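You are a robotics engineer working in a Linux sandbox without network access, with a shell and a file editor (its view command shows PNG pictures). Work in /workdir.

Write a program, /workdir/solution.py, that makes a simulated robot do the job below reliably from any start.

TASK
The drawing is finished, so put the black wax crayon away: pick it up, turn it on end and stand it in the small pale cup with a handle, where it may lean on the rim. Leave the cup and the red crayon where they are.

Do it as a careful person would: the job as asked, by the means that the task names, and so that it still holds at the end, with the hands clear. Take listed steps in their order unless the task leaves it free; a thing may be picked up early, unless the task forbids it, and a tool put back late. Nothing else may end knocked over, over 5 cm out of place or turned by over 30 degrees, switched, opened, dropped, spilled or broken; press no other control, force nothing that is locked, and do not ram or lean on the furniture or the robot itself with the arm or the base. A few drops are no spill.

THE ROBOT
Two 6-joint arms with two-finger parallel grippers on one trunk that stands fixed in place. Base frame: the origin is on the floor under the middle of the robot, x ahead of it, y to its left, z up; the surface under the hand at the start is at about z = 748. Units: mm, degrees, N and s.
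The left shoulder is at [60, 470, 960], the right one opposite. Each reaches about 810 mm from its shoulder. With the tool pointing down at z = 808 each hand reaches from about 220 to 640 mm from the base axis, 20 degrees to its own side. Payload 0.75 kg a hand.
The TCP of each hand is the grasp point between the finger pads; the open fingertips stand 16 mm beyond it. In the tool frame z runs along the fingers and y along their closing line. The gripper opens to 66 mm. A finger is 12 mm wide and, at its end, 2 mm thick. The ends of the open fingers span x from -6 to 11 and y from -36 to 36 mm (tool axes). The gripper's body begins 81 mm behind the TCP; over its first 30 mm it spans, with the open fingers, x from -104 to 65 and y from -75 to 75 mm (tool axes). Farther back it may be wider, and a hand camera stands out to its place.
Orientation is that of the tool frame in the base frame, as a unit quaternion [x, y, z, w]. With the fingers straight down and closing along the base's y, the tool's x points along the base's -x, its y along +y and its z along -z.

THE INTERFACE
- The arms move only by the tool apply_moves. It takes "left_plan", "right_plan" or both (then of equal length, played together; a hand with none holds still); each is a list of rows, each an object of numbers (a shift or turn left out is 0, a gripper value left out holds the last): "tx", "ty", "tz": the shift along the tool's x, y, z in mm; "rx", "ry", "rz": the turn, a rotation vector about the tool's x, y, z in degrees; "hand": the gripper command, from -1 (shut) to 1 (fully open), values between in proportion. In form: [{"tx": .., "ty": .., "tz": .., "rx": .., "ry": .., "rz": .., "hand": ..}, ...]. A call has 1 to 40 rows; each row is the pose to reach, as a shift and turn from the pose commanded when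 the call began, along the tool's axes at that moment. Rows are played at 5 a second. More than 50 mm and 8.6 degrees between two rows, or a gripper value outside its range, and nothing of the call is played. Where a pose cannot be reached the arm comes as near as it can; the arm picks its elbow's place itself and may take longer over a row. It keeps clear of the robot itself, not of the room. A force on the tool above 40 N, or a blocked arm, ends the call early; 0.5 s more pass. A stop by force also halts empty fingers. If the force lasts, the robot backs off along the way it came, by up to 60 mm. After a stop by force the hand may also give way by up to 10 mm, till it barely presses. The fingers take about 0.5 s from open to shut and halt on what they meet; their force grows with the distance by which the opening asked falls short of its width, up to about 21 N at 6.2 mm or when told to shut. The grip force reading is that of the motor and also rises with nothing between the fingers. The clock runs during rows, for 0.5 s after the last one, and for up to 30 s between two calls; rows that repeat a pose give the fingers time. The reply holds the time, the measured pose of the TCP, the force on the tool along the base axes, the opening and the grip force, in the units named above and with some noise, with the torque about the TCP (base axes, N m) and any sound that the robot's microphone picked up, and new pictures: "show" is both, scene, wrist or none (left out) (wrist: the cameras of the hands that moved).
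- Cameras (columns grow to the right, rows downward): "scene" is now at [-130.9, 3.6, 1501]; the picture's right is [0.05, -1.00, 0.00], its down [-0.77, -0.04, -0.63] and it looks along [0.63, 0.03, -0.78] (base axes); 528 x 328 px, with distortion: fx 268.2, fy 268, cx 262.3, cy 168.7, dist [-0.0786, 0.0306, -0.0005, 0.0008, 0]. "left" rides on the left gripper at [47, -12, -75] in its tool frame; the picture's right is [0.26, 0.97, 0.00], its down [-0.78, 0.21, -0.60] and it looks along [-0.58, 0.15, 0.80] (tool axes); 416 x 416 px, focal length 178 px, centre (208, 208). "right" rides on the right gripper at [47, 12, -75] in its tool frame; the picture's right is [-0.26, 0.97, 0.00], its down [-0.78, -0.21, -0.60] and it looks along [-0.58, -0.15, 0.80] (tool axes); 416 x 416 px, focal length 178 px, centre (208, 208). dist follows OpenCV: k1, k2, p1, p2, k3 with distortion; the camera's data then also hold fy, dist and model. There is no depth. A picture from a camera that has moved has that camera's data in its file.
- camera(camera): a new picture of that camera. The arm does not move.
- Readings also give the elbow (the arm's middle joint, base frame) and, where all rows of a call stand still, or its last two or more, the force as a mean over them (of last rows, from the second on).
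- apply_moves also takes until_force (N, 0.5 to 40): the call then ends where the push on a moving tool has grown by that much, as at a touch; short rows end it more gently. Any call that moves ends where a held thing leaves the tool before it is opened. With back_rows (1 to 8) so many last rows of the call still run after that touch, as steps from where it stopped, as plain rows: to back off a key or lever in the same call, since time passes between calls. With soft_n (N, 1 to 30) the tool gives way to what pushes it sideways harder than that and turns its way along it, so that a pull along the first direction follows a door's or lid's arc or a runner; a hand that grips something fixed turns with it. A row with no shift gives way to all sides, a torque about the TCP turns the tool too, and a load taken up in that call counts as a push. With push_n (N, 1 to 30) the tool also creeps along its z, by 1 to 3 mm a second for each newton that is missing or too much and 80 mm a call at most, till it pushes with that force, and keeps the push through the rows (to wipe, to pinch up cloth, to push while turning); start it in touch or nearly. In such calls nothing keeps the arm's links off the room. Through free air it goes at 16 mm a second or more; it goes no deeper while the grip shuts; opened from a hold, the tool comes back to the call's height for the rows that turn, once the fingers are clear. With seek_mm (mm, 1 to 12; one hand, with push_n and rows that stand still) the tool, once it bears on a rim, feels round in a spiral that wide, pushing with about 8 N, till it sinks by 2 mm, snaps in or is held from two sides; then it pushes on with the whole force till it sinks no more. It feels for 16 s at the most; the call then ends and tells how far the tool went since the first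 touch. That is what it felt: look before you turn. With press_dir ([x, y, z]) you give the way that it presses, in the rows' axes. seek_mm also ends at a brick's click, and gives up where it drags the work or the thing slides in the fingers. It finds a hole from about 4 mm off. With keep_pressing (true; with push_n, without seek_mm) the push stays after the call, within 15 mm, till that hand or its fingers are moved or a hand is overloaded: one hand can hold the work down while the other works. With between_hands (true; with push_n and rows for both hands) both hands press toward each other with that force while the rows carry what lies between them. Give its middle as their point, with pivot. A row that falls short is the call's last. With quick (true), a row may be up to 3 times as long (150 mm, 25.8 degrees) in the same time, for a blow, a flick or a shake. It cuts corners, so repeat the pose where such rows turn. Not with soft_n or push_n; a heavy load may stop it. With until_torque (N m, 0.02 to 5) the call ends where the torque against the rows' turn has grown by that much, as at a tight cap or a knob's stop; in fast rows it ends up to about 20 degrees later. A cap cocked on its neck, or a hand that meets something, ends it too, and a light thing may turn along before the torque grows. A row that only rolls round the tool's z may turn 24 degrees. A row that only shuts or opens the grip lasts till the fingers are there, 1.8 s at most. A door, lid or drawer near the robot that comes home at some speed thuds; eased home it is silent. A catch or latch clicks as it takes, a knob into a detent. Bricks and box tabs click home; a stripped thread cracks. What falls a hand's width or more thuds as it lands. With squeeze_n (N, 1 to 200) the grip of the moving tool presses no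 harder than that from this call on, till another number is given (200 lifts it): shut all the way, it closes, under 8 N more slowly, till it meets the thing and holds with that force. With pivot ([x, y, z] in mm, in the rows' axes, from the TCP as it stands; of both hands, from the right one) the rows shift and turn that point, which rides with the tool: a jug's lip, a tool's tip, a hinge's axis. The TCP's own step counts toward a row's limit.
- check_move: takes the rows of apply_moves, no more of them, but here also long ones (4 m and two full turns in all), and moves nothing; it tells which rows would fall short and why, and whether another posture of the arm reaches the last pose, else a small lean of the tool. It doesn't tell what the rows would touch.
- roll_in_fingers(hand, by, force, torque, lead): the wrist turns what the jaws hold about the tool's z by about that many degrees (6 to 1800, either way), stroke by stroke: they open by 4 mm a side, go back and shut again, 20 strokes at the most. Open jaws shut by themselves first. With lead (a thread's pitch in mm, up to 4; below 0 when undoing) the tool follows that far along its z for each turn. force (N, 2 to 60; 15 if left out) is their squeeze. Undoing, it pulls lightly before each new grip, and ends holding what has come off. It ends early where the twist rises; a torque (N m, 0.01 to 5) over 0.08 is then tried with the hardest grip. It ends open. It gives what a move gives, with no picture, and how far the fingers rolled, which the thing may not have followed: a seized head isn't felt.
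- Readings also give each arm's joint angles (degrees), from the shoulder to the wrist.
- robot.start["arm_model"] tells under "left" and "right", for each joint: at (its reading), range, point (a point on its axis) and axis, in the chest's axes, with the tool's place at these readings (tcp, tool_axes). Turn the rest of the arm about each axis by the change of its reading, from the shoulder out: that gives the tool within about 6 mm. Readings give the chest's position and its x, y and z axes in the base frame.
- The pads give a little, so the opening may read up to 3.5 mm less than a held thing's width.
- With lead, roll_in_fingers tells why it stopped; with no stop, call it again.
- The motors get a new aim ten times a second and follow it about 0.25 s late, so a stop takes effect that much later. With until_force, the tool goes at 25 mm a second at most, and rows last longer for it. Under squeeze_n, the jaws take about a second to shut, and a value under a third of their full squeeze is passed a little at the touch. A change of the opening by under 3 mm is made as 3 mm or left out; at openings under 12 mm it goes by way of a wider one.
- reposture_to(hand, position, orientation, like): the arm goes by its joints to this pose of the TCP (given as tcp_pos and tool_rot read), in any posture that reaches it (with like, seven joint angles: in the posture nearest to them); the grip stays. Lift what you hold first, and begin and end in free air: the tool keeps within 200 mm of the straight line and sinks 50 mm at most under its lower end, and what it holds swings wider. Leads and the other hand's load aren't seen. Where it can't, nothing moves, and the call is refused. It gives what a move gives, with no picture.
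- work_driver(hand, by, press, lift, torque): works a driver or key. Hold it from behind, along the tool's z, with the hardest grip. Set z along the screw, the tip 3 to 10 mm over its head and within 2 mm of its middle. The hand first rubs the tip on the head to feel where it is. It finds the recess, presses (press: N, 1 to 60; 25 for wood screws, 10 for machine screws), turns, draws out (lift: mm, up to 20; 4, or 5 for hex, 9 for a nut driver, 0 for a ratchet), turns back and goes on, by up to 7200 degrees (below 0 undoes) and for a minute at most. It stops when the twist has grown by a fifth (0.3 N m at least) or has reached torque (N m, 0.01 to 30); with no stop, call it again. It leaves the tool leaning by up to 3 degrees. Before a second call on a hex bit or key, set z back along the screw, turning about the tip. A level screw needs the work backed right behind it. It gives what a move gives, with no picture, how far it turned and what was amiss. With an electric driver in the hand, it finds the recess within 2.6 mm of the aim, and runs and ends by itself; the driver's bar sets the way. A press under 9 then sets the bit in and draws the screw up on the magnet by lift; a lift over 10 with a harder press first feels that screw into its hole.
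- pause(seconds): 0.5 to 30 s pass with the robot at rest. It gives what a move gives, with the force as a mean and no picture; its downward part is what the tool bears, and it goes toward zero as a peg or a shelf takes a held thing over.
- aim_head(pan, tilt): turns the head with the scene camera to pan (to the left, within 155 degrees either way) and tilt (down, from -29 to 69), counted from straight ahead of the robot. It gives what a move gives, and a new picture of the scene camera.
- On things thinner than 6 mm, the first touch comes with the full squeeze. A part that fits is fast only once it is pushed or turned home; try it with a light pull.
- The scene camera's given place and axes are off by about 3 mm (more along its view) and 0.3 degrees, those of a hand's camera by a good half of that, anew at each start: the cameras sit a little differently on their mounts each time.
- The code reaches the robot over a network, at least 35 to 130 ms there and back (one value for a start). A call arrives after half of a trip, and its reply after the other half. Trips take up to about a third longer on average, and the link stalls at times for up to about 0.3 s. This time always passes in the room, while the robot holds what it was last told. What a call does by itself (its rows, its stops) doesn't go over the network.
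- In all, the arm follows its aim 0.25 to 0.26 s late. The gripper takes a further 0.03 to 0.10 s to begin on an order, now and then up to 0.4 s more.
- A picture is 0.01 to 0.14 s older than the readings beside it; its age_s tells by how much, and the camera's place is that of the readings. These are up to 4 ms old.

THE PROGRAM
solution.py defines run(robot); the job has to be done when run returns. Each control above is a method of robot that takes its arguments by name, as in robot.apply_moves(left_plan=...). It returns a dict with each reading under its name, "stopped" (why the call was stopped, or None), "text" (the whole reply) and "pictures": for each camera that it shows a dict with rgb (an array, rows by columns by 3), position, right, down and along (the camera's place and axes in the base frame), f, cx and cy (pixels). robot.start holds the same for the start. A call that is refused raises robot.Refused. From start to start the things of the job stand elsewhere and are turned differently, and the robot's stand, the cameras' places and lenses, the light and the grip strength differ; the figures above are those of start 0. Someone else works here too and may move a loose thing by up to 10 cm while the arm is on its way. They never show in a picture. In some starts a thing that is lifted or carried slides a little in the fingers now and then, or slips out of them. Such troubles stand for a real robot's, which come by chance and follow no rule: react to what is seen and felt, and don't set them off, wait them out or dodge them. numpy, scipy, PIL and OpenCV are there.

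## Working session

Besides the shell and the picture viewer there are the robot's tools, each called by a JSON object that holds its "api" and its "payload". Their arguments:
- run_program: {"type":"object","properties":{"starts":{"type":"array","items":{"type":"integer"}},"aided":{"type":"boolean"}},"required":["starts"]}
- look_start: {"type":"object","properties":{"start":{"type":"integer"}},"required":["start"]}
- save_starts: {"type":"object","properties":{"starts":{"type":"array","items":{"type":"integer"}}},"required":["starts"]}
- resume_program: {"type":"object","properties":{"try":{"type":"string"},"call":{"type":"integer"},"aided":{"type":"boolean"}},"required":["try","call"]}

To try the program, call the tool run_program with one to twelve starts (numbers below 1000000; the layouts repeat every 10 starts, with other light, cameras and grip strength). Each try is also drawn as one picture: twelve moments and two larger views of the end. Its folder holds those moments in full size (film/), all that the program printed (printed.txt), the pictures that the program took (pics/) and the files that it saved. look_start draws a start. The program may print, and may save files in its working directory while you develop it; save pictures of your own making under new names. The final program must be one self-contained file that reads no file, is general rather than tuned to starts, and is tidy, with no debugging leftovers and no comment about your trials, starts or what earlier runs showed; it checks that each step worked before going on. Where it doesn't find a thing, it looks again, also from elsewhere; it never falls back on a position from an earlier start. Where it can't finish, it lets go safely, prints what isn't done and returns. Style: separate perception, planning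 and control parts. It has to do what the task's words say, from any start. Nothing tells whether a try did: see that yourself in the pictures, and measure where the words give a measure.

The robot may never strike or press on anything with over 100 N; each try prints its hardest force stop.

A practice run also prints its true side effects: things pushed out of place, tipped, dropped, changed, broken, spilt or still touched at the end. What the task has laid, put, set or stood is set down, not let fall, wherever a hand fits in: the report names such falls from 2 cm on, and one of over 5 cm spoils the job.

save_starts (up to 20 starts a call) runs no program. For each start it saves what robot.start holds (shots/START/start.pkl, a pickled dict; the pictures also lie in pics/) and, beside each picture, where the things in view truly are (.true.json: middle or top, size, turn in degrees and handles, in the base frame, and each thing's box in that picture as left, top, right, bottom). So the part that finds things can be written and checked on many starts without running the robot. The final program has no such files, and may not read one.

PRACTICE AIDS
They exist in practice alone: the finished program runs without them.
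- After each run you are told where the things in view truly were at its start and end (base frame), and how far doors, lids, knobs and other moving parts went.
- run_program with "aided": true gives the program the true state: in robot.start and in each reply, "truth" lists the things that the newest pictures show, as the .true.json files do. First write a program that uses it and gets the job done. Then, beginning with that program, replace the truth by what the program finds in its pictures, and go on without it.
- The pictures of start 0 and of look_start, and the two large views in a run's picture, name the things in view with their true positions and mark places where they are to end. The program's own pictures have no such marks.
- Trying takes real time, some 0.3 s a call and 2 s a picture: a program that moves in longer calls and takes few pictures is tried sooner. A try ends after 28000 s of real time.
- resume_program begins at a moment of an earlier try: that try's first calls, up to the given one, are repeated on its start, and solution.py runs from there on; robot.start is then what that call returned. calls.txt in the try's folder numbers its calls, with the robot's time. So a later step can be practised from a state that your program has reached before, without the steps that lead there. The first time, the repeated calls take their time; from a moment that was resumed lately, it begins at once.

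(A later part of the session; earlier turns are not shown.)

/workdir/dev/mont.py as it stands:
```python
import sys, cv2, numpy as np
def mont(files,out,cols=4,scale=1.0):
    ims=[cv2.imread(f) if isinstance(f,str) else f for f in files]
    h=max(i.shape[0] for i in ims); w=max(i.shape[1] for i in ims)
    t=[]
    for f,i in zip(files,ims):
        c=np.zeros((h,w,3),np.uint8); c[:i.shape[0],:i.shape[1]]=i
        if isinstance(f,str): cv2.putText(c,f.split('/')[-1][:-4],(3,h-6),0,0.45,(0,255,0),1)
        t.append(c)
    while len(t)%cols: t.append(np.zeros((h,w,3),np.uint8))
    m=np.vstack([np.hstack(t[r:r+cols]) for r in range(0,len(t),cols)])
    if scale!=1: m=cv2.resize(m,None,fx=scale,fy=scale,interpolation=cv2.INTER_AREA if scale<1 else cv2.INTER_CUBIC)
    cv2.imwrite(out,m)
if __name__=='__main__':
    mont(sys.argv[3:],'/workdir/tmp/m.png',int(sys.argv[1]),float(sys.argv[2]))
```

```bash
cd /workdir; cat dev/p3_act.py
```

```text
# ------------------------------------------------------------------- control

ROUNDS = 14                 # of looking at the table and acting on what is seen
ROWS_PER_CALL = 24
HEAD_AIMS = ((0.0, 55.0), (18.0, 42.0), (-18.0, 42.0))      # pan and tilt
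WARNINGS = {"out of reach": "a pose was out of reach", "leant on": "the arm has touched something"}


class Setback(Exception):
    """A step didn't work; the job goes on with a new look at the table."""


class Arm:
    """Moves one arm, and knows what it was last told and what it holds."""

    def __init__(self, robot, side):
        self.robot, self.side, self.readings = robot, side, robot.start
        self.kinematics = Kinematics(robot.start["arm_model"][side], np.array(robot.start["chest position"]))
        self.hold = self.hold_as_picked = None
        self.tried = []                 # poses that plans have already used
        self.aim_where_it_is()

    def read(self, name):
        return self.readings[f"{self.side}_{name}"]

    @property
    def position(self):
        return np.array(self.read("tcp_pos"))

    @property
    def axes(self):
        return Rotation.from_quat(self.read("tool_rot")).as_matrix()

    @property
    def pose(self):
        return replace(self.aim, position=self.position)

    @property
    def has_crayon_between_fingers(self):
        return 5.0 < self.read("opening") < 14.0

    def in_base(self, points):
        return self.position + points @ self.axes.T

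    def aim_where_it_is(self):
        """Takes the measured pose for the commanded one, as the robot does after a stop."""
        self.aim_axes = self.axes
        heading, fingers = heading_of(self.aim_axes[:, 1]) + 90.0, self.aim_axes[:, 2]
        self.aim = Pose(self.position, heading, np.degrees(np.arctan2(fingers @ level(heading), -fingers[2])))

    def plan_for(self, rows, opening=None):
        """The rows of a path as the robot takes them: relative to the commanded pose."""
        shifts = (rows[:, :3] - self.aim.position) @ self.aim_axes
        turns = Rotation.from_matrix(self.aim_axes.T @ tool_axes(rows[:, 3], rows[:, 4])).as_rotvec(degrees=True)
        for last, turn in zip(turns, turns[1:]):
            if last @ turn < -90.0 ** 2:
                turn -= 360.0 * unit(turn)      # goes on past half a turn
        hand = {} if opening is None else {"hand": 2.0 * opening / FULL_OPENING - 1.0}
        return {f"{self.side}_plan": [dict(zip(("tx", "ty", "tz", "rx", "ry", "rz"), row), **hand)
                                      for row in np.c_[shifts, turns].tolist()]}

    def can_follow(self, poses):
        """Whether the robot, too, finds the poses in reach and clear of its body."""
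        rows = sample_path([self.aim, *poses], step=80.0, turn=25.0)[1:41]
        return len(rows) == 0 or "fall short" not in self.robot.check_move(**self.plan_for(rows))["text"]

    def follow(self, poses, opening=None, still_rows=1):
        """Goes through the poses; a stop or the loss of the crayon is a setback."""
        path = sample_path([self.aim, *poses])
        path = np.r_[path[1:], path[-1:].repeat(still_rows, 0)]
        for rows in np.array_split(path, np.ceil(len(path) / ROWS_PER_CALL)):
            self.readings = self.robot.apply_moves(**self.plan_for(rows, opening))
            self.aim = Pose(rows[-1, :3], *rows[-1, 3:])
            self.aim_axes = self.aim.axes
            warnings = (meaning for words, meaning in WARNINGS.items() if words in self.readings["text"])
            trouble = self.readings["stopped"] or next(warnings, None)
            if trouble:
                self.aim_where_it_is()
            if self.hold is not None and not self.has_crayon_between_fingers:
                self.hold, trouble = None, "the crayon has left the fingers"
            if trouble:
                raise Setback(trouble)

    def step_to(self, pose, opening=None):
        """Moves to a pose near by, aiming past it by as much as the soft joints now trail."""
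        heading = self.aim.heading + wrap(pose.heading - self.aim.heading)
        self.follow([Pose(self.aim.position + pose.position - self.position, heading, pose.tilt)], opening)

    def reach(self, pose, tolerance, opening=None, tries=3):
        """Steps to a pose until the readings put the hand within the tolerance of it."""
        for _ in range(tries):
            self.step_to(pose, opening)
            if np.linalg.norm(pose.position - self.position) < tolerance:
                break

    def touch_down(self, lowest, easing):
        """Sinks in short steps, to that height at most; True where the hand comes to bear on something.

        The aim is then raised by easing, to take the load off.
        """
        free_forces = []
        for _ in range(30):
            height = self.position[2]
            if height < lowest:
                break
            self.follow([self.aim.shifted(-2.5 * UP)], still_rows=2)
            force = self.read("mean force")[2]
            if force > np.median(free_forces or [14.0]) + 4.0:
                self.follow([self.aim.shifted(easing * UP)])
                return True
            if height - self.position[2] > 1.8:
                free_forces.append(force)
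        return False

    def swing_to(self, pose):
        """Goes to a pose by the joints, for when no straight way leads there."""
        self.readings = self.robot.reposture_to(
            hand=self.side, position=pose.position.tolist(),
            orientation=Rotation.from_matrix(pose.axes).as_quat().tolist(),
            like=self.robot.start[f"{self.side}_joint angles"])
        self.aim_where_it_is()

    def grip(self):
        self.follow([], 0.0, still_rows=4)
        if not self.has_crayon_between_fingers:
            self.let_go(PICK_OPENING)
            raise Setback("the fingers didn't close on the crayon")
        self.hold = self.hold_as_picked = Hold.as_picked(self.aim.tilt)

    def let_go(self, opening):
        self.hold = None
        self.follow([], opening, still_rows=5)
        if self.read("opening") < opening - 5.0:
            raise Setback("the fingers didn't open")

    def look(self, check_hold=False):
        """A view from the hand's camera, in which the fingers and their load hide what lies behind them."""
        view = View(self.robot.camera(camera=self.side)["pictures"][self.side])
        for hull in finger_hulls(self.read("opening")):
            view.hide(self.in_base(hull))
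        if check_hold:
            picked = self.hold_as_picked
            length = free_length(view, self.in_base(picked.pinch), self.axes @ picked.direction)
            if length is not None:
                self.hold = picked.as_seen((view.position - self.position) @ self.axes, length)
        if self.hold is not None:
            view.hide(self.in_base(self.hold.outline()), 2)
        return view


class Job:
    """Looks at the table and acts on what it sees, until the crayon stands in the cup."""

    def __init__(self, robot):
        self.robot = robot
        self.arms = {side: Arm(robot, side) for side in ("left", "right")}
        self.layout = Layout(None, None, [])
        self.failed_at = []             # places of sightings that came to nothing
        self.crayon_seen_in_cup = False

    @property
    def holder(self):
        return next((arm for arm in self.arms.values() if arm.hold is not None), None)

    def planner(self, arm):
        return Planner(arm.kinematics, self.layout, arm.tried)

    def run(self):
        for _ in range(ROUNDS):
            try:
                if self.look_and_act():
                    break
            except (Setback, self.robot.Refused) as setback:
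                print(f"Looking again: {setback}.")
        else:
            self.stop_safely()
        print("The black crayon stands in the cup." if self.crayon_seen_in_cup else
              "Not done: the black crayon doesn't stand in the cup.")

    def look_and_act(self):
        """One round; True where it finds the job done."""
        self.park_arms()
        self.survey()
        if self.crayon_seen_in_cup and self.layout.crayon is None:
            return True
        if self.layout.cup is None:
            self.scout("cup")
        if self.holder is None:
            if self.layout.crayon is None and self.look_into_cup():
                return True
            if self.layout.crayon is None:
                self.scout("crayon")
            self.fetch()
        if self.holder is not None:
            self.deliver(self.holder)
        return False

    def stop_safely(self):
        """Lays a held crayon down and takes both hands out of the way."""
        for _ in range(4):
            with suppress(Setback, self.robot.Refused):
                self.park_arms()
                if self.holder is None:
                    return
                self.lay_down(self.holder)

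    # Travelling

    def travel(self, arm, goal, opening=None, onward=()):
        """Takes the arm to the goal, if there is a way there and on through the onward poses."""
        route = self.planner(arm).route(arm.aim, goal, opening or arm.read("opening"), arm.hold)
        if route is None:
            return False
        if not arm.can_follow(route + [replace(pose, heading=route[-1].heading) for pose in onward]):
            return False
        arm.follow(route, opening)
        return True

    def park(self, arm):
        """Lifts the hand over the things and takes it to its side of the table."""
        goal = park_pose(arm.kinematics.shoulder)
        if arm.aim.is_like(goal):
            return
        clear = TRAVEL_HEIGHTS[0] + (0.0 if arm.hold is None else 55.0 * (arm.aim.tilt < 0.0))
        with suppress(Setback):
            if arm.position[2] < clear - 15.0:
                arm.follow([arm.aim.raised_to(clear + 10.0)])
        if not self.travel(arm, goal):
            with suppress(Setback):
                arm.follow([arm.aim.shifted(0.25 * (goal.position - arm.position)).raised_to(TRAVEL_HEIGHTS[-1])])
            arm.swing_to(goal)

    def park_arms(self):
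        for arm in self.arms.values():
            self.park(arm)

    # Finding the things

    def is_trusted(self, place):
        """False where a hand has twice failed to get at, or to confirm, what was seen from afar."""
        return sum(np.linalg.norm(place - other) < 20.0 for other in self.failed_at) < 2

    def take_in(self, view, from_hand=False):
        """Fills the gaps in the layout from a view of the table."""
        black, red = crayons_from_afar(view)
        self.layout.others = self.layout.others or red
        self.layout.crayon = self.layout.crayon or next((one for one in black if self.is_trusted(one.centre)), None)
        if self.layout.cup is None:
            cups = (cup for cup in find_cups(view) if self.is_trusted(cup.rim))
            self.layout.cup = next((cup for cup in cups if not from_hand or track_cup(view, cup, 25.0)), None)

    def survey(self):
        """Finds the things anew with the head's camera, turning it while one of them is missing."""
        earlier, self.layout = self.layout, Layout(None, None, [])
        for pan, tilt in HEAD_AIMS:
            self.take_in(View(self.robot.aim_head(pan=pan, tilt=tilt)["pictures"]["scene"]))
            if self.layout.cup and (self.layout.crayon or self.holder or self.crayon_seen_in_cup):
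                break
        self.layout.others = self.layout.others or earlier.others

    def scout(self, missing):
        """Looks over the table with the free hands until the missing thing is found."""
        for arm in self.arms.values():
            for pose in scouting_poses(arm.kinematics.shoulder) if arm.hold is None else ():
                if getattr(self.layout, missing) is None and self.travel(arm, pose, FULL_OPENING):
                    self.take_in(arm.look(), from_hand=True)
            self.park(arm)
        if getattr(self.layout, missing) is None:
            self.failed_at.clear()
            raise Setback(f"the {missing} wasn't found")

    def look_into_cup(self):
        """Whether the crayon is seen to stand in the cup."""
        options = ranked((cost, arm, pose) for arm in self.arms.values()
                         for cost, pose in self.planner(arm).insertions(Hold.as_picked(PICK_TILT)))
        for _, arm, pose in options:
            arm.tried.append(pose)
            if self.travel(arm, insertion_stages(self.layout.cup, pose)["afar"], FULL_OPENING):
                view = arm.look()
                self.crayon_seen_in_cup = stands_in_cup(view, self.confirm_cup(view))
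                self.park(arm)
                break
        return self.crayon_seen_in_cup

    def confirm_cup(self, view):
        """The cup as a hand's camera sees it near where the layout has it."""
        cup = track_cup(view, self.layout.cup, 45.0)
        if cup is None:
            self.failed_at.append(self.layout.cup.rim)
            raise Setback("the cup isn't where it was seen")
        return cup

    @staticmethod
    def follow_cup(view, cup, reach):
        """The cup within reach of where the hand's camera last saw it."""
        cup = track_cup(view, cup, reach)
        if cup is None:
            raise Setback("the cup was lost from sight")
        return cup

    # Picking up

    def fetch(self):
        """Picks the crayon up, or, where there is no room for that, moves it into the open."""
        planners = {side: self.planner(arm) for side, arm in self.arms.items()}
        for _, side, pose, stroke in ways_to_fetch(planners, self.layout.crayon):
            arm = self.arms[side]
            arm.tried.append(pose)
            if self.travel(arm, look_pose(pose), FULL_OPENING, [pose]):
                self.come_down(arm, pose)
                return self.pick_up(arm) if stroke is None else self.move_into_open(arm, stroke)
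        self.failed_at.append(self.layout.crayon.centre)
        raise Setback("no hand can get at the crayon")

    def come_down(self, arm, pose):
        """Sets the fingertips on the table at the pose, steering by the crayon as the hand sees it."""
        crayon = self.layout.crayon
        for distance, angle, height in ((45.0, 15.0, 48.0), (22.0, 6.0, 27.0), (12.0, 5.0, 11.0)):
            seen = crayon_close_by(arm.look())
            if seen is None or not seen.is_near(crayon, distance, angle):
                self.failed_at.append(self.layout.crayon.centre)
                raise Setback("the crayon isn't where it was seen")
            self.crayon_seen_in_cup = False
            pose, crayon = pose.following(crayon, seen), seen
            arm.reach(pose.shifted(height * UP), 7.0, PICK_OPENING)
        if not arm.touch_down(pose.position[2] - 12.0, easing=2.5) or arm.position[2] > pose.position[2] + 7.0:
            raise Setback("the fingers didn't meet the table beside the crayon")

    @staticmethod
    def move_into_open(arm, stroke):
        """Draws the fingertips along the table, with the crayon between them or rolling ahead of them."""
        start, ahead = arm.pose.shifted(1.5 * UP), level(arm.aim.heading)
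        if stroke.pinched:
            arm.grip()
        try:
            for drawn in np.linspace(0.0, stroke.length, int(abs(stroke.length) / 8.0) + 1)[1:]:
                arm.step_to(start.shifted(drawn * ahead))
        finally:
            arm.let_go(PICK_OPENING)
        arm.follow([arm.aim.shifted(30.0 * UP - 5.0 * ahead)])

    @staticmethod
    def pick_up(arm):
        arm.grip()
        arm.follow([look_pose(arm.pose).shifted(10.0 * UP)])
        arm.look(check_hold=True)

    # Setting down

    def deliver(self, arm):
        """Stands the held crayon in the cup, or lays it down where this arm can't do that."""
        for _, pose in self.planner(arm).insertions(arm.hold):
            first, *onward = insertion_stages(self.layout.cup, pose).values()
            arm.tried.append(pose)
            if self.travel(arm, first, onward=[*onward, pose]):
                return self.stand_in_cup(arm, self.steer_into_cup(arm, pose.heading, pose.tilt))
        self.lay_down(arm)

    def steer_into_cup(self, arm, heading, tilt):
        """Brings the crayon's end into the cup by stages, steering by the rim; returns the cup as last seen."""
        planned_pitch = arm.hold.pitch

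        def go_to(stage, cup):
            if abs(arm.hold.pitch - planned_pitch) > 14.0:
                raise Setback("the crayon has turned in the fingers")
            pose = insertion_stages(cup, insertion_pose(cup, arm.hold, heading, tilt))[stage]
            arm.reach(pose, 6.0, tries=1 if stage == "deep" else 3)

        def settle_at(stage, cup, reach):
            for _ in range(3):
                go_to(stage, cup)
                earlier, cup = cup, self.follow_cup(arm.look(check_hold=stage == "beside"), cup, reach)
                if np.linalg.norm(cup.rim - earlier.rim) < 0.4 * reach:
                    return cup
            raise Setback("the cup doesn't stand still")

        cup = settle_at("beside", self.confirm_cup(arm.look(check_hold=True)), 25.0)
        go_to("over", cup)      # from here the camera sees too little of the rim to steer by
        return settle_at("deep", settle_at("inside", cup, 15.0), 12.0)

    def stand_in_cup(self, arm, cup):
        """Sets the crayon on the cup's floor, the fingers staying over the rim, and lets go."""
        arm.touch_down(cup.rim[2] + 9.0 - (arm.axes @ arm.hold.pinch)[2], easing=8.0)
        arm.let_go(RELEASE_OPENING)
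        for pose in retreat_poses(arm.pose):
            arm.reach(pose, 10.0)
        view = arm.look()
        self.crayon_seen_in_cup = stands_in_cup(view, self.follow_cup(view, cup, 20.0))

    def lay_down(self, arm):
        """Lays the held crayon on the table, clear of the other things."""
        for _, pose in self.planner(arm).layings(arm.hold):
            if self.travel(arm, look_pose(pose), onward=[pose]):
                arm.reach(pose.shifted(35.0 * UP), 10.0)
                arm.touch_down(pose.position[2] - 35.0, easing=5.0)
                return arm.let_go(PICK_OPENING)
        raise Setback("there is no room to lay the crayon down")


def run(robot):
    Job(robot).run()
```

```bash
cd /workdir; cat dev/p9_dev.py dev/p8_hooks2.py dev/t_log.py dev/t_miss.py dev/t_cr.py dev/t_false.py dev/build.sh dev/final.sh; ls runs | tail -40; du -sh runs
```

```text
import pickle, inspect
np.set_printoptions(precision=1, suppress=True, linewidth=220)
_run = run
DEBUG = {}
class Spy:
    def __init__(s, robot):
        s.robot, s.start, s.Refused = robot, robot.start, robot.Refused
        s.log = [dict(call='start', tag='start', rep=dict(robot.start))]
        s.txt = open('trace.txt', 'w')
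    def note(s, *a): print(*a, file=s.txt, flush=True)
    def flush(s):
        if DEBUG: s.note('    dbg', {k: (np.round(np.array(v[:3], float) * 100) if isinstance(v, tuple) else v) for k, v in DEBUG.items()}); DEBUG.clear()
    def __getattr__(s, name):
        def call(**kw):
            s.flush()
            fr = inspect.currentframe().f_back; names = []; loc = {}
            while fr is not None and fr.f_code.co_name != 'run':
                names.append(fr.f_code.co_name)
                for k, v in fr.f_locals.items():
                    if k in ('stage', 'height', 'cup', 'crayon') and fr.f_code.co_name in ('stand_in_cup', 'steer_into_cup', 'come_down', 'go_to', 'settle_at'): loc.setdefault(k, v)
                    if isinstance(v, Arm): loc.setdefault('arm', v)
                fr = fr.f_back
            tag = '<'.join(n for n in names if n not in ('follow', 'step_to', 'look_and_act', 'park_arms', '<genexpr>'))
            rep = getattr(s.robot, name)(**kw)
            arm = loc.get('arm'); side = arm and arm.side
            e = dict(call=name, tag=tag, side=side, rep=dict(rep), stage=loc.get('stage'), height=loc.get('height'))
            if arm: e.update(aim=arm.aim.as_row(), hold=arm.hold and (arm.hold.pinch, arm.hold.end), arm_readings={k: v for k, v in arm.readings.items() if k != 'pictures'})
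            if loc.get('cup') is not None: e['cup'] = (loc['cup'].rim, loc['cup'].axis)
            s.log.append(e)
            line = [len(s.log) - 1, name, tag, side, rep.get('time_s')]
            if name == 'apply_moves':
                line += [len(kw[side + '_plan']), np.array(rep[side + '_tcp_pos']), 'F', np.array(rep[side + '_wrist_force']), 'o', rep[side + '_opening']]
                line += [l for l in rep['text'].split('\n') if not l.startswith(('time_s', 'left', 'right', 'chest', 'head')) or 'reach' in l]
            if name == 'check_move': line.append(rep['text'][:200])
            if name in ('camera', 'aim_head'):
                if loc.get('cup') is not None: line += ['cup', loc['cup'].rim]
                if loc.get('crayon') is not None: line += ['cr', loc['crayon'].centre, round(loc['crayon'].heading)]
                line += [(t.get('centre', t.get('top')), t['yaw'], t.get('tilt')) for t in rep.get('truth') or [] if t['name'] == 'wax crayon' and t['yaw'] != -170 or 'top' in t]
            s.note(*line)
            return rep
        return call
def run(robot):
    spy = Spy(robot)
    try: _run(spy)
    finally:
        spy.flush(); pickle.dump(spy.log, open('log.pkl', 'wb'))


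_plain = run
def run(robot):
    st = robot.start
    me = np.r_[st['left_tcp_pos'], st['right_tcp_pos'], st['pictures']['scene']['position']]
    modes = ['drop_travel', 'drop_cup1', 'drop_travel', 'drop_cup1', 'turn', 'drop_lift', 'drop_travel']
    mode = modes[int(abs(me).sum() * 10) % len(modes)]
    print('HOOK', mode)
    fired = []
    def once():
        if fired: return False
        fired.append(1); return True
    def slip(arm):
        arm.readings = arm.robot.apply_moves(**{arm.side + '_plan': [{'hand': -0.4}] * 3})
        arm.readings = arm.robot.apply_moves(**{arm.side + '_plan': [{'hand': -1.0}] * 3})
    class J(Job):
        def deliver(s, arm):
            if mode == 'lay' and once(): return s.lay_down(arm)
            if mode == 'wrongcup' and once(): s.layout.cup = replace(s.layout.cup, rim=s.layout.cup.rim + (45, -60, 0))
            if mode == 'drop_lift' and once(): slip(arm)
            if mode == 'swing_hold' and once():
                s.block = True; raise Setback('hook')
            return super().deliver(arm)
        def steer_into_cup(s, arm, heading, tilt):
            if mode == 'drop_travel' and once(): slip(arm)
            return super().steer_into_cup(arm, heading, tilt)
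        def follow_cup(s, view, cup, reach):
            if (mode == 'drop_cup' and reach == 15.0 or mode == 'drop_cup1' and reach == 25.0) and once(): slip(s.holder)
            return Job.follow_cup(view, cup, reach)
        def stand_in_cup(s, arm, cup):
            super().stand_in_cup(arm, cup)
            if mode == 'swing' and once(): s.block = True
        def travel(s, arm, goal, opening=None, onward=()):
            if getattr(s, 'block', False):
                s.block = False; return False
            return super().travel(arm, goal, opening, onward)
        def pick_up(s, arm):
            if mode == 'turn' and once():
                arm.grip()
                arm.follow([replace(arm.aim.shifted(6 * UP), tilt=arm.aim.tilt - 24)], still_rows=2)
                arm.follow([look_pose(replace(arm.pose, tilt=arm.aim.tilt + 24)).shifted(10.0 * UP)])
                return arm.look(check_hold=True)
            return Job.pick_up(arm)
    J(robot).run()
import sys,time,pickle,glob; sys.path.insert(0,'dev')
from mont import mont
np.set_printoptions(precision=1,suppress=True,linewidth=200)
class _U(pickle.Unpickler):
    def find_class(s,m,n):
        try: return super().find_class(m,n)
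        except Exception: return globals()[n]
def entries(pattern):
    for d in sorted(glob.glob(pattern),key=lambda s:(s.split('_')[0],int(s.split('start')[-1]))):
        try: log=_U(open(d+'/log.pkl','rb')).load()
        except Exception as x: continue
        for i,e in enumerate(log):
            if 'call' in e: yield d.split('/')[-1].replace('_start','/')+':%d'%i,e
def hview(e):
    s=e['side']; r=e['arm_readings']; v=View(e['rep']['pictures'][s]); P=np.array(r[s+'_tcp_pos']); R=Rotation.from_quat(r[s+'_tool_rot']).as_matrix()
    for h in finger_hulls(r[s+'_opening']): v.hide(P+h@R.T)
    return v,P,R
def draw(v,n=''):
    im=(v.rgb[:,:,::-1]*255).astype(np.uint8).copy()
    cs,_=cv2.findContours(v.hidden.astype(np.uint8),cv2.RETR_LIST,cv2.CHAIN_APPROX_NONE); cv2.drawContours(im,cs,-1,(255,255,0),1)
    cv2.putText(im,n,(5,im.shape[0]-6),0,0.5,(0,255,255),1)
    return im
def black(e):
    T=[t for t in e['rep'].get('truth') or [] if t['name']=='wax crayon' and not (t['yaw']==-170 and t['tilt']==0)]
    return T[0] if T else None
def truecup(e):
    T=[t for t in e['rep'].get('truth') or [] if 'top' in t]
    return T[0] if T else None
ims=[]; seen={}; tot=0; bad=[]
for n,e in entries(sys.argv[1]):
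    if e['call']=='camera' and 'come_down' in e['tag']:
        v,P,R=hview(e); c=crayon_close_by(v); t=black(e); tot+=1
        if t is None: continue
        off=(np.array(t['centre'])-P)@tool_axes(e['aim'][3],0.)
        if abs(off[1])>22 or not 5<off[0]<70: continue
        if c is None or np.linalg.norm(c.centre-t['centre'])>25:
            bad.append(n); k=n.split(':')[0]; seen[k]=seen.get(k,0)+1
            if seen[k]<=2: ims.append(draw(v,n))
print(tot,len(bad),bad)
if ims: mont(ims[:12],'tmp/m.png',4)
ims=[]
for spec in sys.argv[1:]:
    run,idx=spec.split(':'); E={int(n.split(':')[1]):e for n,e in entries('runs/'+run)}
    for i in map(int,idx.split(',')):
        e=E[i]; t=black(e)
        if e['call']=='aim_head':
            v=View(e['rep']['pictures']['scene']); u=v.project(np.array(t['centre'])).astype(int); im=(v.rgb[:,:,::-1]*255).astype(np.uint8)
            im=cv2.resize(im[u[1]-26:u[1]+26,u[0]-26:u[0]+26],None,fx=8,fy=8,interpolation=cv2.INTER_CUBIC); cv2.putText(im,spec[-20:].split(':')[0][-3:]+':%d'%i,(2,400),0,0.8,(255,255,0),2); ims.append(im); continue
        v,P,R=hview(e); im=draw(v,'%s:%d'%(run[-3:],i))
        for pts in find_crayons(v,0.35)[0]:
            u=np.round(v.project(pts)).astype(int); m=np.zeros(v.hidden.shape,np.uint8); m[u[:,1],u[:,0]]=1
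            cv2.drawContours(im,cv2.findContours(m,cv2.RETR_LIST,cv2.CHAIN_APPROX_NONE)[0],-1,(0,255,0),1)
        c=crayon_close_by(v); far=[crayon_at(p,v.position) for p in find_crayons(v,0.35)[0]]
        print(run,i,'aim',e['aim'],'close',c and (c.centre,round(c.heading)),'plane',[(a.centre,round(l)) for a,l in far],'true',t and t['centre'])
        ims.append(im)
mont(ims,'tmp/m.png',4,1)
# features of true and false black sticks in all head pictures
import json
feat=[]
def sides(view,c):
    along=level(c.heading); aside=np.cross(UP,along)
    orange=view.rgb[...,0]-view.rgb[...,2]
    places=grid(np.arange(200,600,10.),np.arange(-500,500,10.),[TABLE_Z])
    ref=np.nanquantile(view.sample(orange,places),0.6); refw=np.nanquantile(view.sample(view.warmth,places),0.6)
    out=[]
    for s in(-1,1):
        p=c.centre+np.linspace(-30,30,9)[:,None]*along+s*20*aside
        out.append((np.nanmedian(view.sample(orange,p))/ref,np.nanmedian(view.sample(view.warmth,p))/refw))
    return np.array(out).min(0)
cnt=0
for n,e in entries('runs/0*'):
    if e['call']=='aim_head':
        v=View(e['rep']['pictures']['scene']); b,r=crayons_from_afar(v); t=black(e); cnt+=1
        if e['rep'].get('truth') is None: continue
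        lying=t is not None and t['centre'][2]<760
        hit=False
        for c in b:
            ok=lying and np.linalg.norm(c.centre-t['centre'])<20; hit|=ok
            f=sides(v,c); feat.append((ok,*f))
            if not ok: print('false',n,c.centre,round(c.heading),f*100)
        if lying and not hit: print('miss',n,t['centre'])
feat=np.array(feat); T=feat[feat[:,0]==1]
print(cnt,len(T),np.sort(T[:,1])[:10]*100,np.sort(T[:,2])[:10]*100)
cd /workdir; cat dev/p0_head.py dev/p1_see.py dev/p2_plan.py dev/p3_act.py dev/p9_dev.py > solution.py; python3 -c "import solution"
cd /workdir; cat dev/p0_head.py dev/p1_see.py dev/p2_plan.py dev/p3_act.py > solution.py; python3 -c "import solution"
020_start108
020_start109
020_start62
020_start72
020_start82
021_start43
021_start44
021_start45
021_start46
021_start47
021_start48
021_start49
021_start51
021_start52
021_start54
021_start59
021_start61
022_start59
023_start110
023_start111
023_start112
023_start113
023_start114
023_start115
023_start116
023_start117
023_start118
023_start119
024_start120
024_start121
024_start122
024_start123
024_start124
024_start125
024_start126
024_start127
024_start128
024_start129
024_start131
024_start134
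2.1G	runs
```

```bash
cd /workdir; mk(){ cat dev/p0_head.py dev/p1_see.py dev/p2_plan.py dev/t_log.py dev/$1.py > tmp/t.py; }; cat > dev/mk.sh <<'E'
cd /workdir; h=$1; shift; cat dev/p0_head.py dev/p1_see.py dev/p2_plan.py dev/t_log.py dev/$h.py > tmp/t_$h.py; python3 tmp/t_$h.py "$@"
E
cat runs/024_start131/printed.txt; grep -n "camera\|aim_head" runs/024_start131/trace.txt | cut -c1-260 | head -90
```

```text
HOOK drop_travel
Looking again: the crayon has left the fingers.
Looking again: the crayon isn't where it was seen.
Looking again: the crayon isn't where it was seen.
Looking again: the crayon wasn't found.
Looking again: no hand can get at the crayon.
Looking again: no hand can get at the crayon.
Looking again: the crayon wasn't found.
Looking again: no hand can get at the crayon.
Looking again: the crayon isn't where it was seen.
Looking again: the crayon wasn't found.
Looking again: the crayon isn't where it was seen.
Looking again: the fingers didn't meet the table beside the crayon.
Looking again: no hand can get at the crayon.
Not done: the black crayon doesn't stand in the cup.
5:5 aim_head survey None 7.4 ([376.0, -103.0, 753.0], 47.0, 0)
8:8 camera look<come_down<fetch right None cr [ 378.9 -102.9  753.5] 138 ([376.0, -103.0, 753.0], 47.0, 0)
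10:10 camera look<come_down<fetch right None cr [ 374.9 -104.7  757.5] -41 ([376.0, -103.0, 753.0], 47.0, 0)
12:12 camera look<come_down<fetch right None cr [ 375.5 -104.1  755.6] -41 ([376.0, -103.0, 753.0], 47.0, 0)
23:23 camera look<pick_up<pick_up<fetch right None ([389.0, -121.0, 839.0], 48.0, 1)
29:29 camera look<steer_into_cup<steer_into_cup<deliver<deliver right None ([290.0, 34.0, 754.0], -161.0, 1) ([248.0, 45.0, 755.0], -120.0, None)
33:33 aim_head survey None 46.4 ([290.0, 34.0, 754.0], -161.0, 1) ([248.0, 45.0, 755.0], -120.0, None)
34:34 aim_head survey None 48.1 ([290.0, 34.0, 754.0], -161.0, 1) ([248.0, 45.0, 755.0], -120.0, None)
35:35 aim_head survey None 49.7 ([290.0, 34.0, 754.0], -161.0, 1) ([248.0, 45.0, 755.0], -120.0, None)
39:39 camera look<look_into_cup left None ([290.0, 34.0, 754.0], -161.0, 1) ([248.0, 45.0, 755.0], -120.0, None)
45:45 camera look<scout left None ([290.0, 34.0, 754.0], -161.0, 1) ([248.0, 45.0, 755.0], -120.0, None)
50:50 camera look<come_down<fetch right None cr [290.3  27.5 753.5] 109 ([290.0, 34.0, 754.0], -161.0, 1) ([248.0, 45.0, 755.0], -120.0, None)
52:52 camera look<come_down<fetch right None cr [281.7  34.2 754.3] 113 ([290.0, 34.0, 754.0], -161.0, 1) ([248.0, 45.0, 755.0], -120.0, None)
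56:56 aim_head survey None 91.7 ([290.0, 34.0, 754.0], -161.0, 1) ([248.0, 45.0, 755.0], -120.0, None)
57:57 aim_head survey None 93.5 ([290.0, 34.0, 754.0], -161.0, 1) ([248.0, 45.0, 755.0], -120.0, None)
58:58 aim_head survey None 95.2 ([290.0, 34.0, 754.0], -161.0, 1) ([248.0, 45.0, 755.0], -120.0, None)
61:61 camera look<look_into_cup left None ([290.0, 34.0, 754.0], -161.0, 1) ([248.0, 45.0, 755.0], -120.0, None)
66:66 camera look<scout left None ([290.0, 34.0, 754.0], -161.0, 1) ([248.0, 45.0, 755.0], -120.0, None)
71:71 camera look<come_down<fetch right None cr [290.3  27.1 753.5] 109 ([290.0, 34.0, 754.0], -161.0, 1) ([248.0, 45.0, 755.0], -120.0, None)
73:73 camera look<come_down<fetch right None cr [284.5  30.4 751. ] 112 ([290.0, 34.0, 754.0], -161.0, 1) ([248.0, 45.0, 755.0], -120.0, None)
77:77 aim_head survey None 133.7 ([290.0, 34.0, 754.0], -161.0, 1) ([248.0, 45.0, 755.0], -120.0, None)
78:78 aim_head survey None 135.4 ([290.0, 34.0, 754.0], -161.0, 1) ([248.0, 45.0, 755.0], -120.0, None)
79:79 aim_head survey None 137.1 ([290.0, 34.0, 754.0], -161.0, 1) ([248.0, 45.0, 755.0], -120.0, None)
82:82 camera look<look_into_cup right None ([290.0, 34.0, 754.0], -161.0, 1) ([248.0, 45.0, 755.0], -120.0, None)
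87:87 camera look<scout left None ([290.0, 34.0, 754.0], -161.0, 1) ([248.0, 45.0, 755.0], -120.0, None)
92:92 camera look<scout left None ([290.0, 34.0, 754.0], -161.0, 1) ([248.0, 45.0, 755.0], -120.0, None)
95:95 camera look<scout left None ([290.0, 34.0, 754.0], -161.0, 1) ([248.0, 45.0, 755.0], -120.0, None)
98:98 camera look<scout left None ([290.0, 34.0, 754.0], -161.0, 1) ([248.0, 45.0, 755.0], -120.0, None)
104:104 camera look<scout right None ([290.0, 34.0, 754.0], -161.0, 1) ([248.0, 45.0, 755.0], -120.0, None)
109:109 camera look<scout right None ([290.0, 34.0, 754.0], -161.0, 1) ([248.0, 45.0, 755.0], -120.0, None)
112:112 camera look<scout right None ([290.0, 34.0, 754.0], -161.0, 1) ([248.0, 45.0, 755.0], -120.0, None)
115:115 camera look<scout right None ([290.0, 34.0, 754.0], -161.0, 1) ([248.0, 45.0, 755.0], -120.0, None)
119:119 aim_head survey None 208.4 ([290.0, 34.0, 754.0], -161.0, 1) ([248.0, 45.0, 755.0], -120.0, None)
120:120 aim_head survey None 210.2 ([290.0, 34.0, 754.0], -161.0, 1) ([248.0, 45.0, 755.0], -120.0, None)
121:121 aim_head survey None 211.9 ([290.0, 34.0, 754.0], -161.0, 1) ([248.0, 45.0, 755.0], -120.0, None)
125:125 camera look<look_into_cup left None ([290.0, 34.0, 754.0], -161.0, 1) ([248.0, 45.0, 755.0], -120.0, None)
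131:131 camera look<scout left None ([290.0, 34.0, 754.0], -161.0, 1) ([248.0, 45.0, 755.0], -120.0, None)
134:134 aim_head survey None 236.8 ([290.0, 34.0, 754.0], -161.0, 1) ([248.0, 45.0, 755.0], -120.0, None)
135:135 aim_head survey None 238.5 ([290.0, 34.0, 754.0], -161.0, 1) ([248.0, 45.0, 755.0], -120.0, None)
136:136 aim_head survey None 240.1 ([290.0, 34.0, 754.0], -161.0, 1) ([248.0, 45.0, 755.0], -120.0, None)
139:139 camera look<look_into_cup left None ([290.0, 34.0, 754.0], -161.0, 1) ([248.0, 45.0, 755.0], -120.0, None)
144:144 camera look<scout left None ([290.0, 34.0, 754.0], -161.0, 1) ([248.0, 45.0, 755.0], -120.0, None)
147:147 aim_head survey None 262.1 ([290.0, 34.0, 754.0], -161.0, 1) ([248.0, 45.0, 755.0], -120.0, None)
148:148 aim_head survey None 263.8 ([290.0, 34.0, 754.0], -161.0, 1) ([248.0, 45.0, 755.0], -120.0, None)
149:149 aim_head survey None 265.4 ([290.0, 34.0, 754.0], -161.0, 1) ([248.0, 45.0, 755.0], -120.0, None)
152:152 camera look<look_into_cup right None ([290.0, 34.0, 754.0], -161.0, 1) ([248.0, 45.0, 755.0], -120.0, None)
157:157 camera look<scout left None ([290.0, 34.0, 754.0], -161.0, 1) ([248.0, 45.0, 755.0], -120.0, None)
162:162 camera look<scout left None ([290.0, 34.0, 754.0], -161.0, 1) ([248.0, 45.0, 755.0], -120.0, None)
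165:165 camera look<scout left None ([290.0, 34.0, 754.0], -161.0, 1) ([248.0, 45.0, 755.0], -120.0, None)
168:168 camera look<scout left None ([290.0, 34.0, 754.0], -161.0, 1) ([248.0, 45.0, 755.0], -120.0, None)
174:174 camera look<scout right None ([290.0, 34.0, 754.0], -161.0, 1) ([248.0, 45.0, 755.0], -120.0, None)
179:179 camera look<scout right None ([290.0, 34.0, 754.0], -161.0, 1) ([248.0, 45.0, 755.0], -120.0, None)
182:182 camera look<scout right None ([290.0, 34.0, 754.0], -161.0, 1)
185:185 camera look<scout right None ([290.0, 34.0, 754.0], -161.0, 1) ([248.0, 45.0, 755.0], -120.0, None)
189:189 aim_head survey None 335.9 ([290.0, 34.0, 754.0], -161.0, 1) ([248.0, 45.0, 755.0], -120.0, None)
190:190 aim_head survey None 337.6 ([290.0, 34.0, 754.0], -161.0, 1) ([248.0, 45.0, 755.0], -120.0, None)
191:191 aim_head survey None 339.2 ([290.0, 34.0, 754.0], -161.0, 1) ([248.0, 45.0, 755.0], -120.0, None)
194:194 camera look<look_into_cup right None ([290.0, 34.0, 754.0], -161.0, 1) ([248.0, 45.0, 755.0], -120.0, None)
199:199 camera look<scout left None ([290.0, 34.0, 754.0], -161.0, 1) ([248.0, 45.0, 755.0], -120.0, None)
202:202 aim_head survey None 362.1 ([290.0, 34.0, 754.0], -161.0, 1) ([248.0, 45.0, 755.0], -120.0, None)
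203:203 aim_head survey None 363.9 ([290.0, 34.0, 754.0], -161.0, 1) ([248.0, 45.0, 755.0], -120.0, None)
204:204 aim_head survey None 365.5 ([290.0, 34.0, 754.0], -161.0, 1) ([248.0, 45.0, 755.0], -120.0, None)
208:208 camera look<look_into_cup left None ([290.0, 34.0, 754.0], -161.0, 1) ([248.0, 45.0, 755.0], -120.0, None)
214:214 camera look<scout left None ([290.0, 34.0, 754.0], -161.0, 1) ([248.0, 45.0, 755.0], -120.0, None)
219:219 camera look<come_down<fetch right None cr [290.3  27.1 753.5] 109 ([290.0, 34.0, 754.0], -161.0, 1) ([248.0, 45.0, 755.0], -120.0, None)
221:221 camera look<come_down<fetch right None cr [284.2  31.6 744.3] 111 ([290.0, 34.0, 754.0], -161.0, 1) ([248.0, 45.0, 755.0], -120.0, None)
225:225 aim_head survey None 404.9 ([290.0, 34.0, 754.0], -161.0, 1) ([248.0, 45.0, 755.0], -120.0, None)
226:226 aim_head survey None 406.7 ([290.0, 34.0, 754.0], -161.0, 1) ([248.0, 45.0, 755.0], -120.0, None)
227:227 aim_head survey None 408.4 ([290.0, 34.0, 754.0], -161.0, 1) ([248.0, 45.0, 755.0], -120.0, None)
231:231 camera look<look_into_cup left None ([290.0, 34.0, 754.0], -161.0, 1) ([248.0, 45.0, 755.0], -120.0, None)
237:237 camera look<scout left None ([290.0, 34.0, 754.0], -161.0, 1) ([248.0, 45.0, 755.0], -120.0, None)
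242:242 camera look<scout left None ([290.0, 34.0, 754.0], -161.0, 1) ([248.0, 45.0, 755.0], -120.0, None)
245:245 camera look<scout left None ([290.0, 34.0, 754.0], -161.0, 1) ([248.0, 45.0, 755.0], -120.0, None)
248:248 camera look<scout left None ([290.0, 34.0, 754.0], -161.0, 1) ([248.0, 45.0, 755.0], -120.0, None)
254:254 camera look<scout right None ([290.0, 34.0, 754.0], -161.0, 1) ([248.0, 45.0, 755.0], -120.0, None)
259:259 camera look<scout right None ([290.0, 34.0, 754.0], -161.0, 1) ([248.0, 45.0, 755.0], -120.0, None)
262:262 camera look<scout right None ([290.0, 34.0, 754.0], -161.0, 1) ([248.0, 45.0, 755.0], -120.0, None)
265:265 camera look<scout right None ([290.0, 34.0, 754.0], -161.0, 1) ([248.0, 45.0, 755.0], -120.0, None)
269:269 aim_head survey None 483.4 ([290.0, 34.0, 754.0], -161.0, 1) ([248.0, 45.0, 755.0], -120.0, None)
270:270 aim_head survey None 485.1 ([290.0, 34.0, 754.0], -161.0, 1) ([248.0, 45.0, 755.0], -120.0, None)
271:271 aim_head survey None 486.7 ([290.0, 34.0, 754.0], -161.0, 1) ([248.0, 45.0, 755.0], -120.0, None)
274:274 camera look<look_into_cup left None ([290.0, 34.0, 754.0], -161.0, 1) ([248.0, 45.0, 755.0], -120.0, None)
279:279 camera look<scout left None ([290.0, 34.0, 754.0], -161.0, 1) ([248.0, 45.0, 755.0], -120.0, None)
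284:284 camera look<come_down<fetch right None cr [291.2  27.3 753.5] 109 ([290.0, 34.0, 754.0], -161.0, 1) ([248.0, 45.0, 755.0], -120.0, None)
286:286 camera look<come_down<fetch right None cr [287.5  32.9 744.6] -69 ([290.0, 34.0, 754.0], -161.0, 1) ([248.0, 45.0, 755.0], -120.0, None)
288:288 camera look<come_down<fetch right None cr [289.6  32.5 753.9] -69 ([290.0, 34.0, 754.0], -161.0, 1) ([248.0, 45.0, 755.0], -120.0, None)
309:309 aim_head survey None 543.9 ([304.0, -5.0, 754.0], -160.0, 7) ([247.0, 45.0, 755.0], -120.0, None)
312:312 camera look<come_down<fetch right None cr [302.   -4.5 753.5] 109 ([304.0, -5.0, 754.0], -160.0, 7) ([247.0, 45.0, 755.0], -120.0, None)
314:314 camera look<come_down<fetch right None cr [301.5  -3.4 749.8] -68 ([220.0, -57.0, 754.0], -166.0, 55) ([247.0, 45.0, 755.0], -120.0, None)
318:318 aim_head survey None 556.8 ([220.0, -57.0, 754.0], -166.0, 55) ([247.0, 45.0, 755.0], -120.0, None)
```

```bash
cd /workdir; cat runs/024_start123/printed.txt; grep -n "camera\|aim_head" runs/024_start123/trace.txt | cut -c1-260 | head -40
```

```text
HOOK drop_travel
Looking again: the crayon isn't where it was seen.
Looking again: the crayon isn't where it was seen.
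Looking again: the crayon isn't where it was seen.
Looking again: the crayon isn't where it was seen.
Looking again: the crayon isn't where it was seen.
Looking again: the crayon wasn't found.
Looking again: the crayon isn't where it was seen.
Looking again: the crayon isn't where it was seen.
Looking again: the crayon isn't where it was seen.
Looking again: the crayon isn't where it was seen.
Looking again: the crayon wasn't found.
Looking again: the crayon isn't where it was seen.
Looking again: the crayon isn't where it was seen.
Looking again: the crayon isn't where it was seen.
Not done: the black crayon doesn't stand in the cup.
5:5 aim_head survey None 7.5 ([307.0, -80.0, 753.0], -111.0, 0) ([458.0, -12.0, 755.0], -62.0, None)
8:8 camera look<come_down<fetch right None cr [307.4 -78.5 753.5] 159 ([307.0, -80.0, 753.0], -111.0, 0) ([458.0, -12.0, 755.0], -62.0, None)
10:10 camera look<come_down<fetch right None cr [299.6 -80.  765. ] -18 ([260.0, -85.0, 754.0], -104.0, 28) ([458.0, -12.0, 755.0], -62.0, None)
14:14 aim_head survey None 20.2 ([219.0, -94.0, 754.0], 78.0, 138) ([458.0, -12.0, 755.0], -62.0, None)
15:15 aim_head survey None 22.1 ([219.0, -94.0, 754.0], 78.0, 138) ([458.0, -12.0, 755.0], -62.0, None)
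16:16 aim_head survey None 23.8 ([219.0, -94.0, 754.0], 78.0, 138) ([458.0, -12.0, 755.0], -62.0, None)
19:19 camera look<look_into_cup right None ([219.0, -94.0, 754.0], 78.0, 138) ([458.0, -12.0, 755.0], -62.0, None)
24:24 camera look<scout left None ([219.0, -94.0, 754.0], 78.0, 138) ([458.0, -12.0, 755.0], -62.0, None)
29:29 camera look<come_down<fetch right None cr [215.4 -79.4 753.5] 166 ([219.0, -94.0, 754.0], 78.0, 138) ([458.0, -12.0, 755.0], -62.0, None)
31:31 camera look<come_down<fetch right None cr [214.2 -91.9 775.3] -9 ([219.0, -94.0, 754.0], 78.0, 138) ([458.0, -12.0, 755.0], -62.0, None)
34:34 aim_head survey None 52.2 ([219.0, -94.0, 754.0], 78.0, 138) ([458.0, -12.0, 755.0], -62.0, None)
35:35 aim_head survey None 54.0 ([219.0, -94.0, 754.0], 78.0, 138) ([458.0, -12.0, 755.0], -62.0, None)
36:36 aim_head survey None 55.6 ([219.0, -94.0, 754.0], 78.0, 138) ([458.0, -12.0, 755.0], -62.0, None)
39:39 camera look<look_into_cup left None ([219.0, -94.0, 754.0], 78.0, 138) ([458.0, -12.0, 755.0], -62.0, None)
44:44 camera look<scout left None ([219.0, -94.0, 754.0], 78.0, 138) ([458.0, -12.0, 755.0], -62.0, None)
49:49 camera look<come_down<fetch right None cr [216.3 -79.1 753.5] 167 ([219.0, -94.0, 754.0], 78.0, 138) ([458.0, -12.0, 755.0], -62.0, None)
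51:51 camera look<come_down<fetch right None cr [211.7 -94.2 771.4] -9 ([219.0, -94.0, 754.0], 78.0, 138) ([458.0, -12.0, 755.0], -62.0, None)
54:54 aim_head survey None 86.0 ([219.0, -94.0, 754.0], 78.0, 138) ([458.0, -12.0, 755.0], -62.0, None)
55:55 aim_head survey None 87.9 ([219.0, -94.0, 754.0], 78.0, 138) ([458.0, -12.0, 755.0], -62.0, None)
56:56 aim_head survey None 89.6 ([219.0, -94.0, 754.0], 78.0, 138) ([458.0, -12.0, 755.0], -62.0, None)
59:59 camera look<look_into_cup right None ([219.0, -94.0, 754.0], 78.0, 138) ([458.0, -12.0, 755.0], -62.0, None)
64:64 camera look<scout left None ([219.0, -94.0, 754.0], 78.0, 138) ([458.0, -12.0, 755.0], -62.0, None)
69:69 camera look<scout left None ([219.0, -94.0, 754.0], 78.0, 138) ([458.0, -12.0, 755.0], -62.0, None)
72:72 camera look<scout left None ([219.0, -94.0, 754.0], 78.0, 138) ([458.0, -12.0, 755.0], -62.0, None)
75:75 camera look<scout left None ([219.0, -94.0, 754.0], 78.0, 138) ([458.0, -12.0, 755.0], -62.0, None)
81:81 camera look<scout right None ([219.0, -94.0, 754.0], 78.0, 138) ([458.0, -12.0, 755.0], -62.0, None)
86:86 camera look<scout right None ([219.0, -94.0, 754.0], 78.0, 138) ([458.0, -12.0, 755.0], -62.0, None)
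93:93 camera look<come_down<fetch right None cr [ 189.2 -111.4  753.5] 169 ([219.0, -94.0, 754.0], 78.0, 138) ([458.0, -12.0, 755.0], -62.0, None)
97:97 aim_head survey None 174.2 ([219.0, -94.0, 754.0], 78.0, 138) ([458.0, -12.0, 755.0], -62.0, None)
98:98 aim_head survey None 176.1 ([219.0, -94.0, 754.0], 78.0, 138) ([458.0, -12.0, 755.0], -62.0, None)
99:99 aim_head survey None 177.8 ([219.0, -94.0, 754.0], 78.0, 138) ([458.0, -12.0, 755.0], -62.0, None)
102:102 camera look<look_into_cup left None ([219.0, -94.0, 754.0], 78.0, 138) ([458.0, -12.0, 755.0], -62.0, None)
107:107 camera look<scout left None ([219.0, -94.0, 754.0], 78.0, 138) ([458.0, -12.0, 755.0], -62.0, None)
112:112 camera look<scout left None ([219.0, -94.0, 754.0], 78.0, 138) ([458.0, -12.0, 755.0], -62.0, None)
115:115 camera look<scout left None ([219.0, -94.0, 754.0], 78.0, 138) ([458.0, -12.0, 755.0], -62.0, None)
118:118 camera look<scout left None ([219.0, -94.0, 754.0], 78.0, 138) ([458.0, -12.0, 755.0], -62.0, None)
124:124 camera look<scout right None ([219.0, -94.0, 754.0], 78.0, 138) ([458.0, -12.0, 755.0], -62.0, None)
129:129 camera look<scout right None ([219.0, -94.0, 754.0], 78.0, 138) ([458.0, -12.0, 755.0], -62.0, None)
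136:136 camera look<come_down<fetch right None cr [ 190.  -111.9  753.5] 169 ([219.0, -94.0, 754.0], 78.0, 138) ([458.0, -12.0, 755.0], -62.0, None)
140:140 aim_head survey None 262.1 ([219.0, -94.0, 754.0], 78.0, 138) ([458.0, -12.0, 755.0], -62.0, None)
```

```bash
cd /workdir; sh dev/mk.sh t_cr 024_start131:33,45,50,52,71,73,221,286,288,312,314,318
```

```text
024_start131 45 aim [400. 120. 930. 270.  30.] close (array([284.7,  23.2, 740.9]), 109) plane [(array([290.3,  27.5, 753.5]), 77)] true [290.0, 34.0, 754.0]
024_start131 50 aim [318.7 -55.1 836.2 289.  -35. ] close (array([281.7,  34.2, 754.3]), 113) plane [(array([281.4,  35.4, 753.5]), 83)] true [290.0, 34.0, 754.0]
024_start131 52 aim [292.3  13.  809.2 292.5 -35. ] close None plane [] true [290.0, 34.0, 754.0]
024_start131 71 aim [313.7 -39.9 846.5 289.3 -25. ] close (array([284.5,  30.4, 751. ]), 112) plane [(array([285.2,  28. , 753.5]), 80)] true [290.0, 34.0, 754.0]
024_start131 73 aim [291.7  11.9 806.9 291.6 -25. ] close None plane [] true [290.0, 34.0, 754.0]
024_start131 221 aim [290.2  16.9 800.  291.2 -12. ] close None plane [] true [290.0, 34.0, 754.0]
024_start131 286 aim [293.9  17.1 801.9 110.7  15. ] close (array([289.6,  32.5, 753.9]), -69) plane [(array([289.6,  32.5, 753.5]), 82)] true [290.0, 34.0, 754.0]
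024_start131 288 aim [295.6  17.3 790.2 110.6  15. ] close (array([289.7,  31.8, 753.2]), -69) plane [(array([289.7,  31.9, 753.5]), 82)] true [290.0, 34.0, 754.0]
024_start131 312 aim [323.2 -65.2 853.  109.2  28. ] close (array([301.5,  -3.4, 749.8]), -68) plane [(array([302.1,  -4.4, 753.5]), 80)] true [304.0, -5.0, 754.0]
024_start131 314 aim [314.  -27.3 806.1 111.6  28. ] close None plane [] true [220.0, -57.0, 754.0]
```

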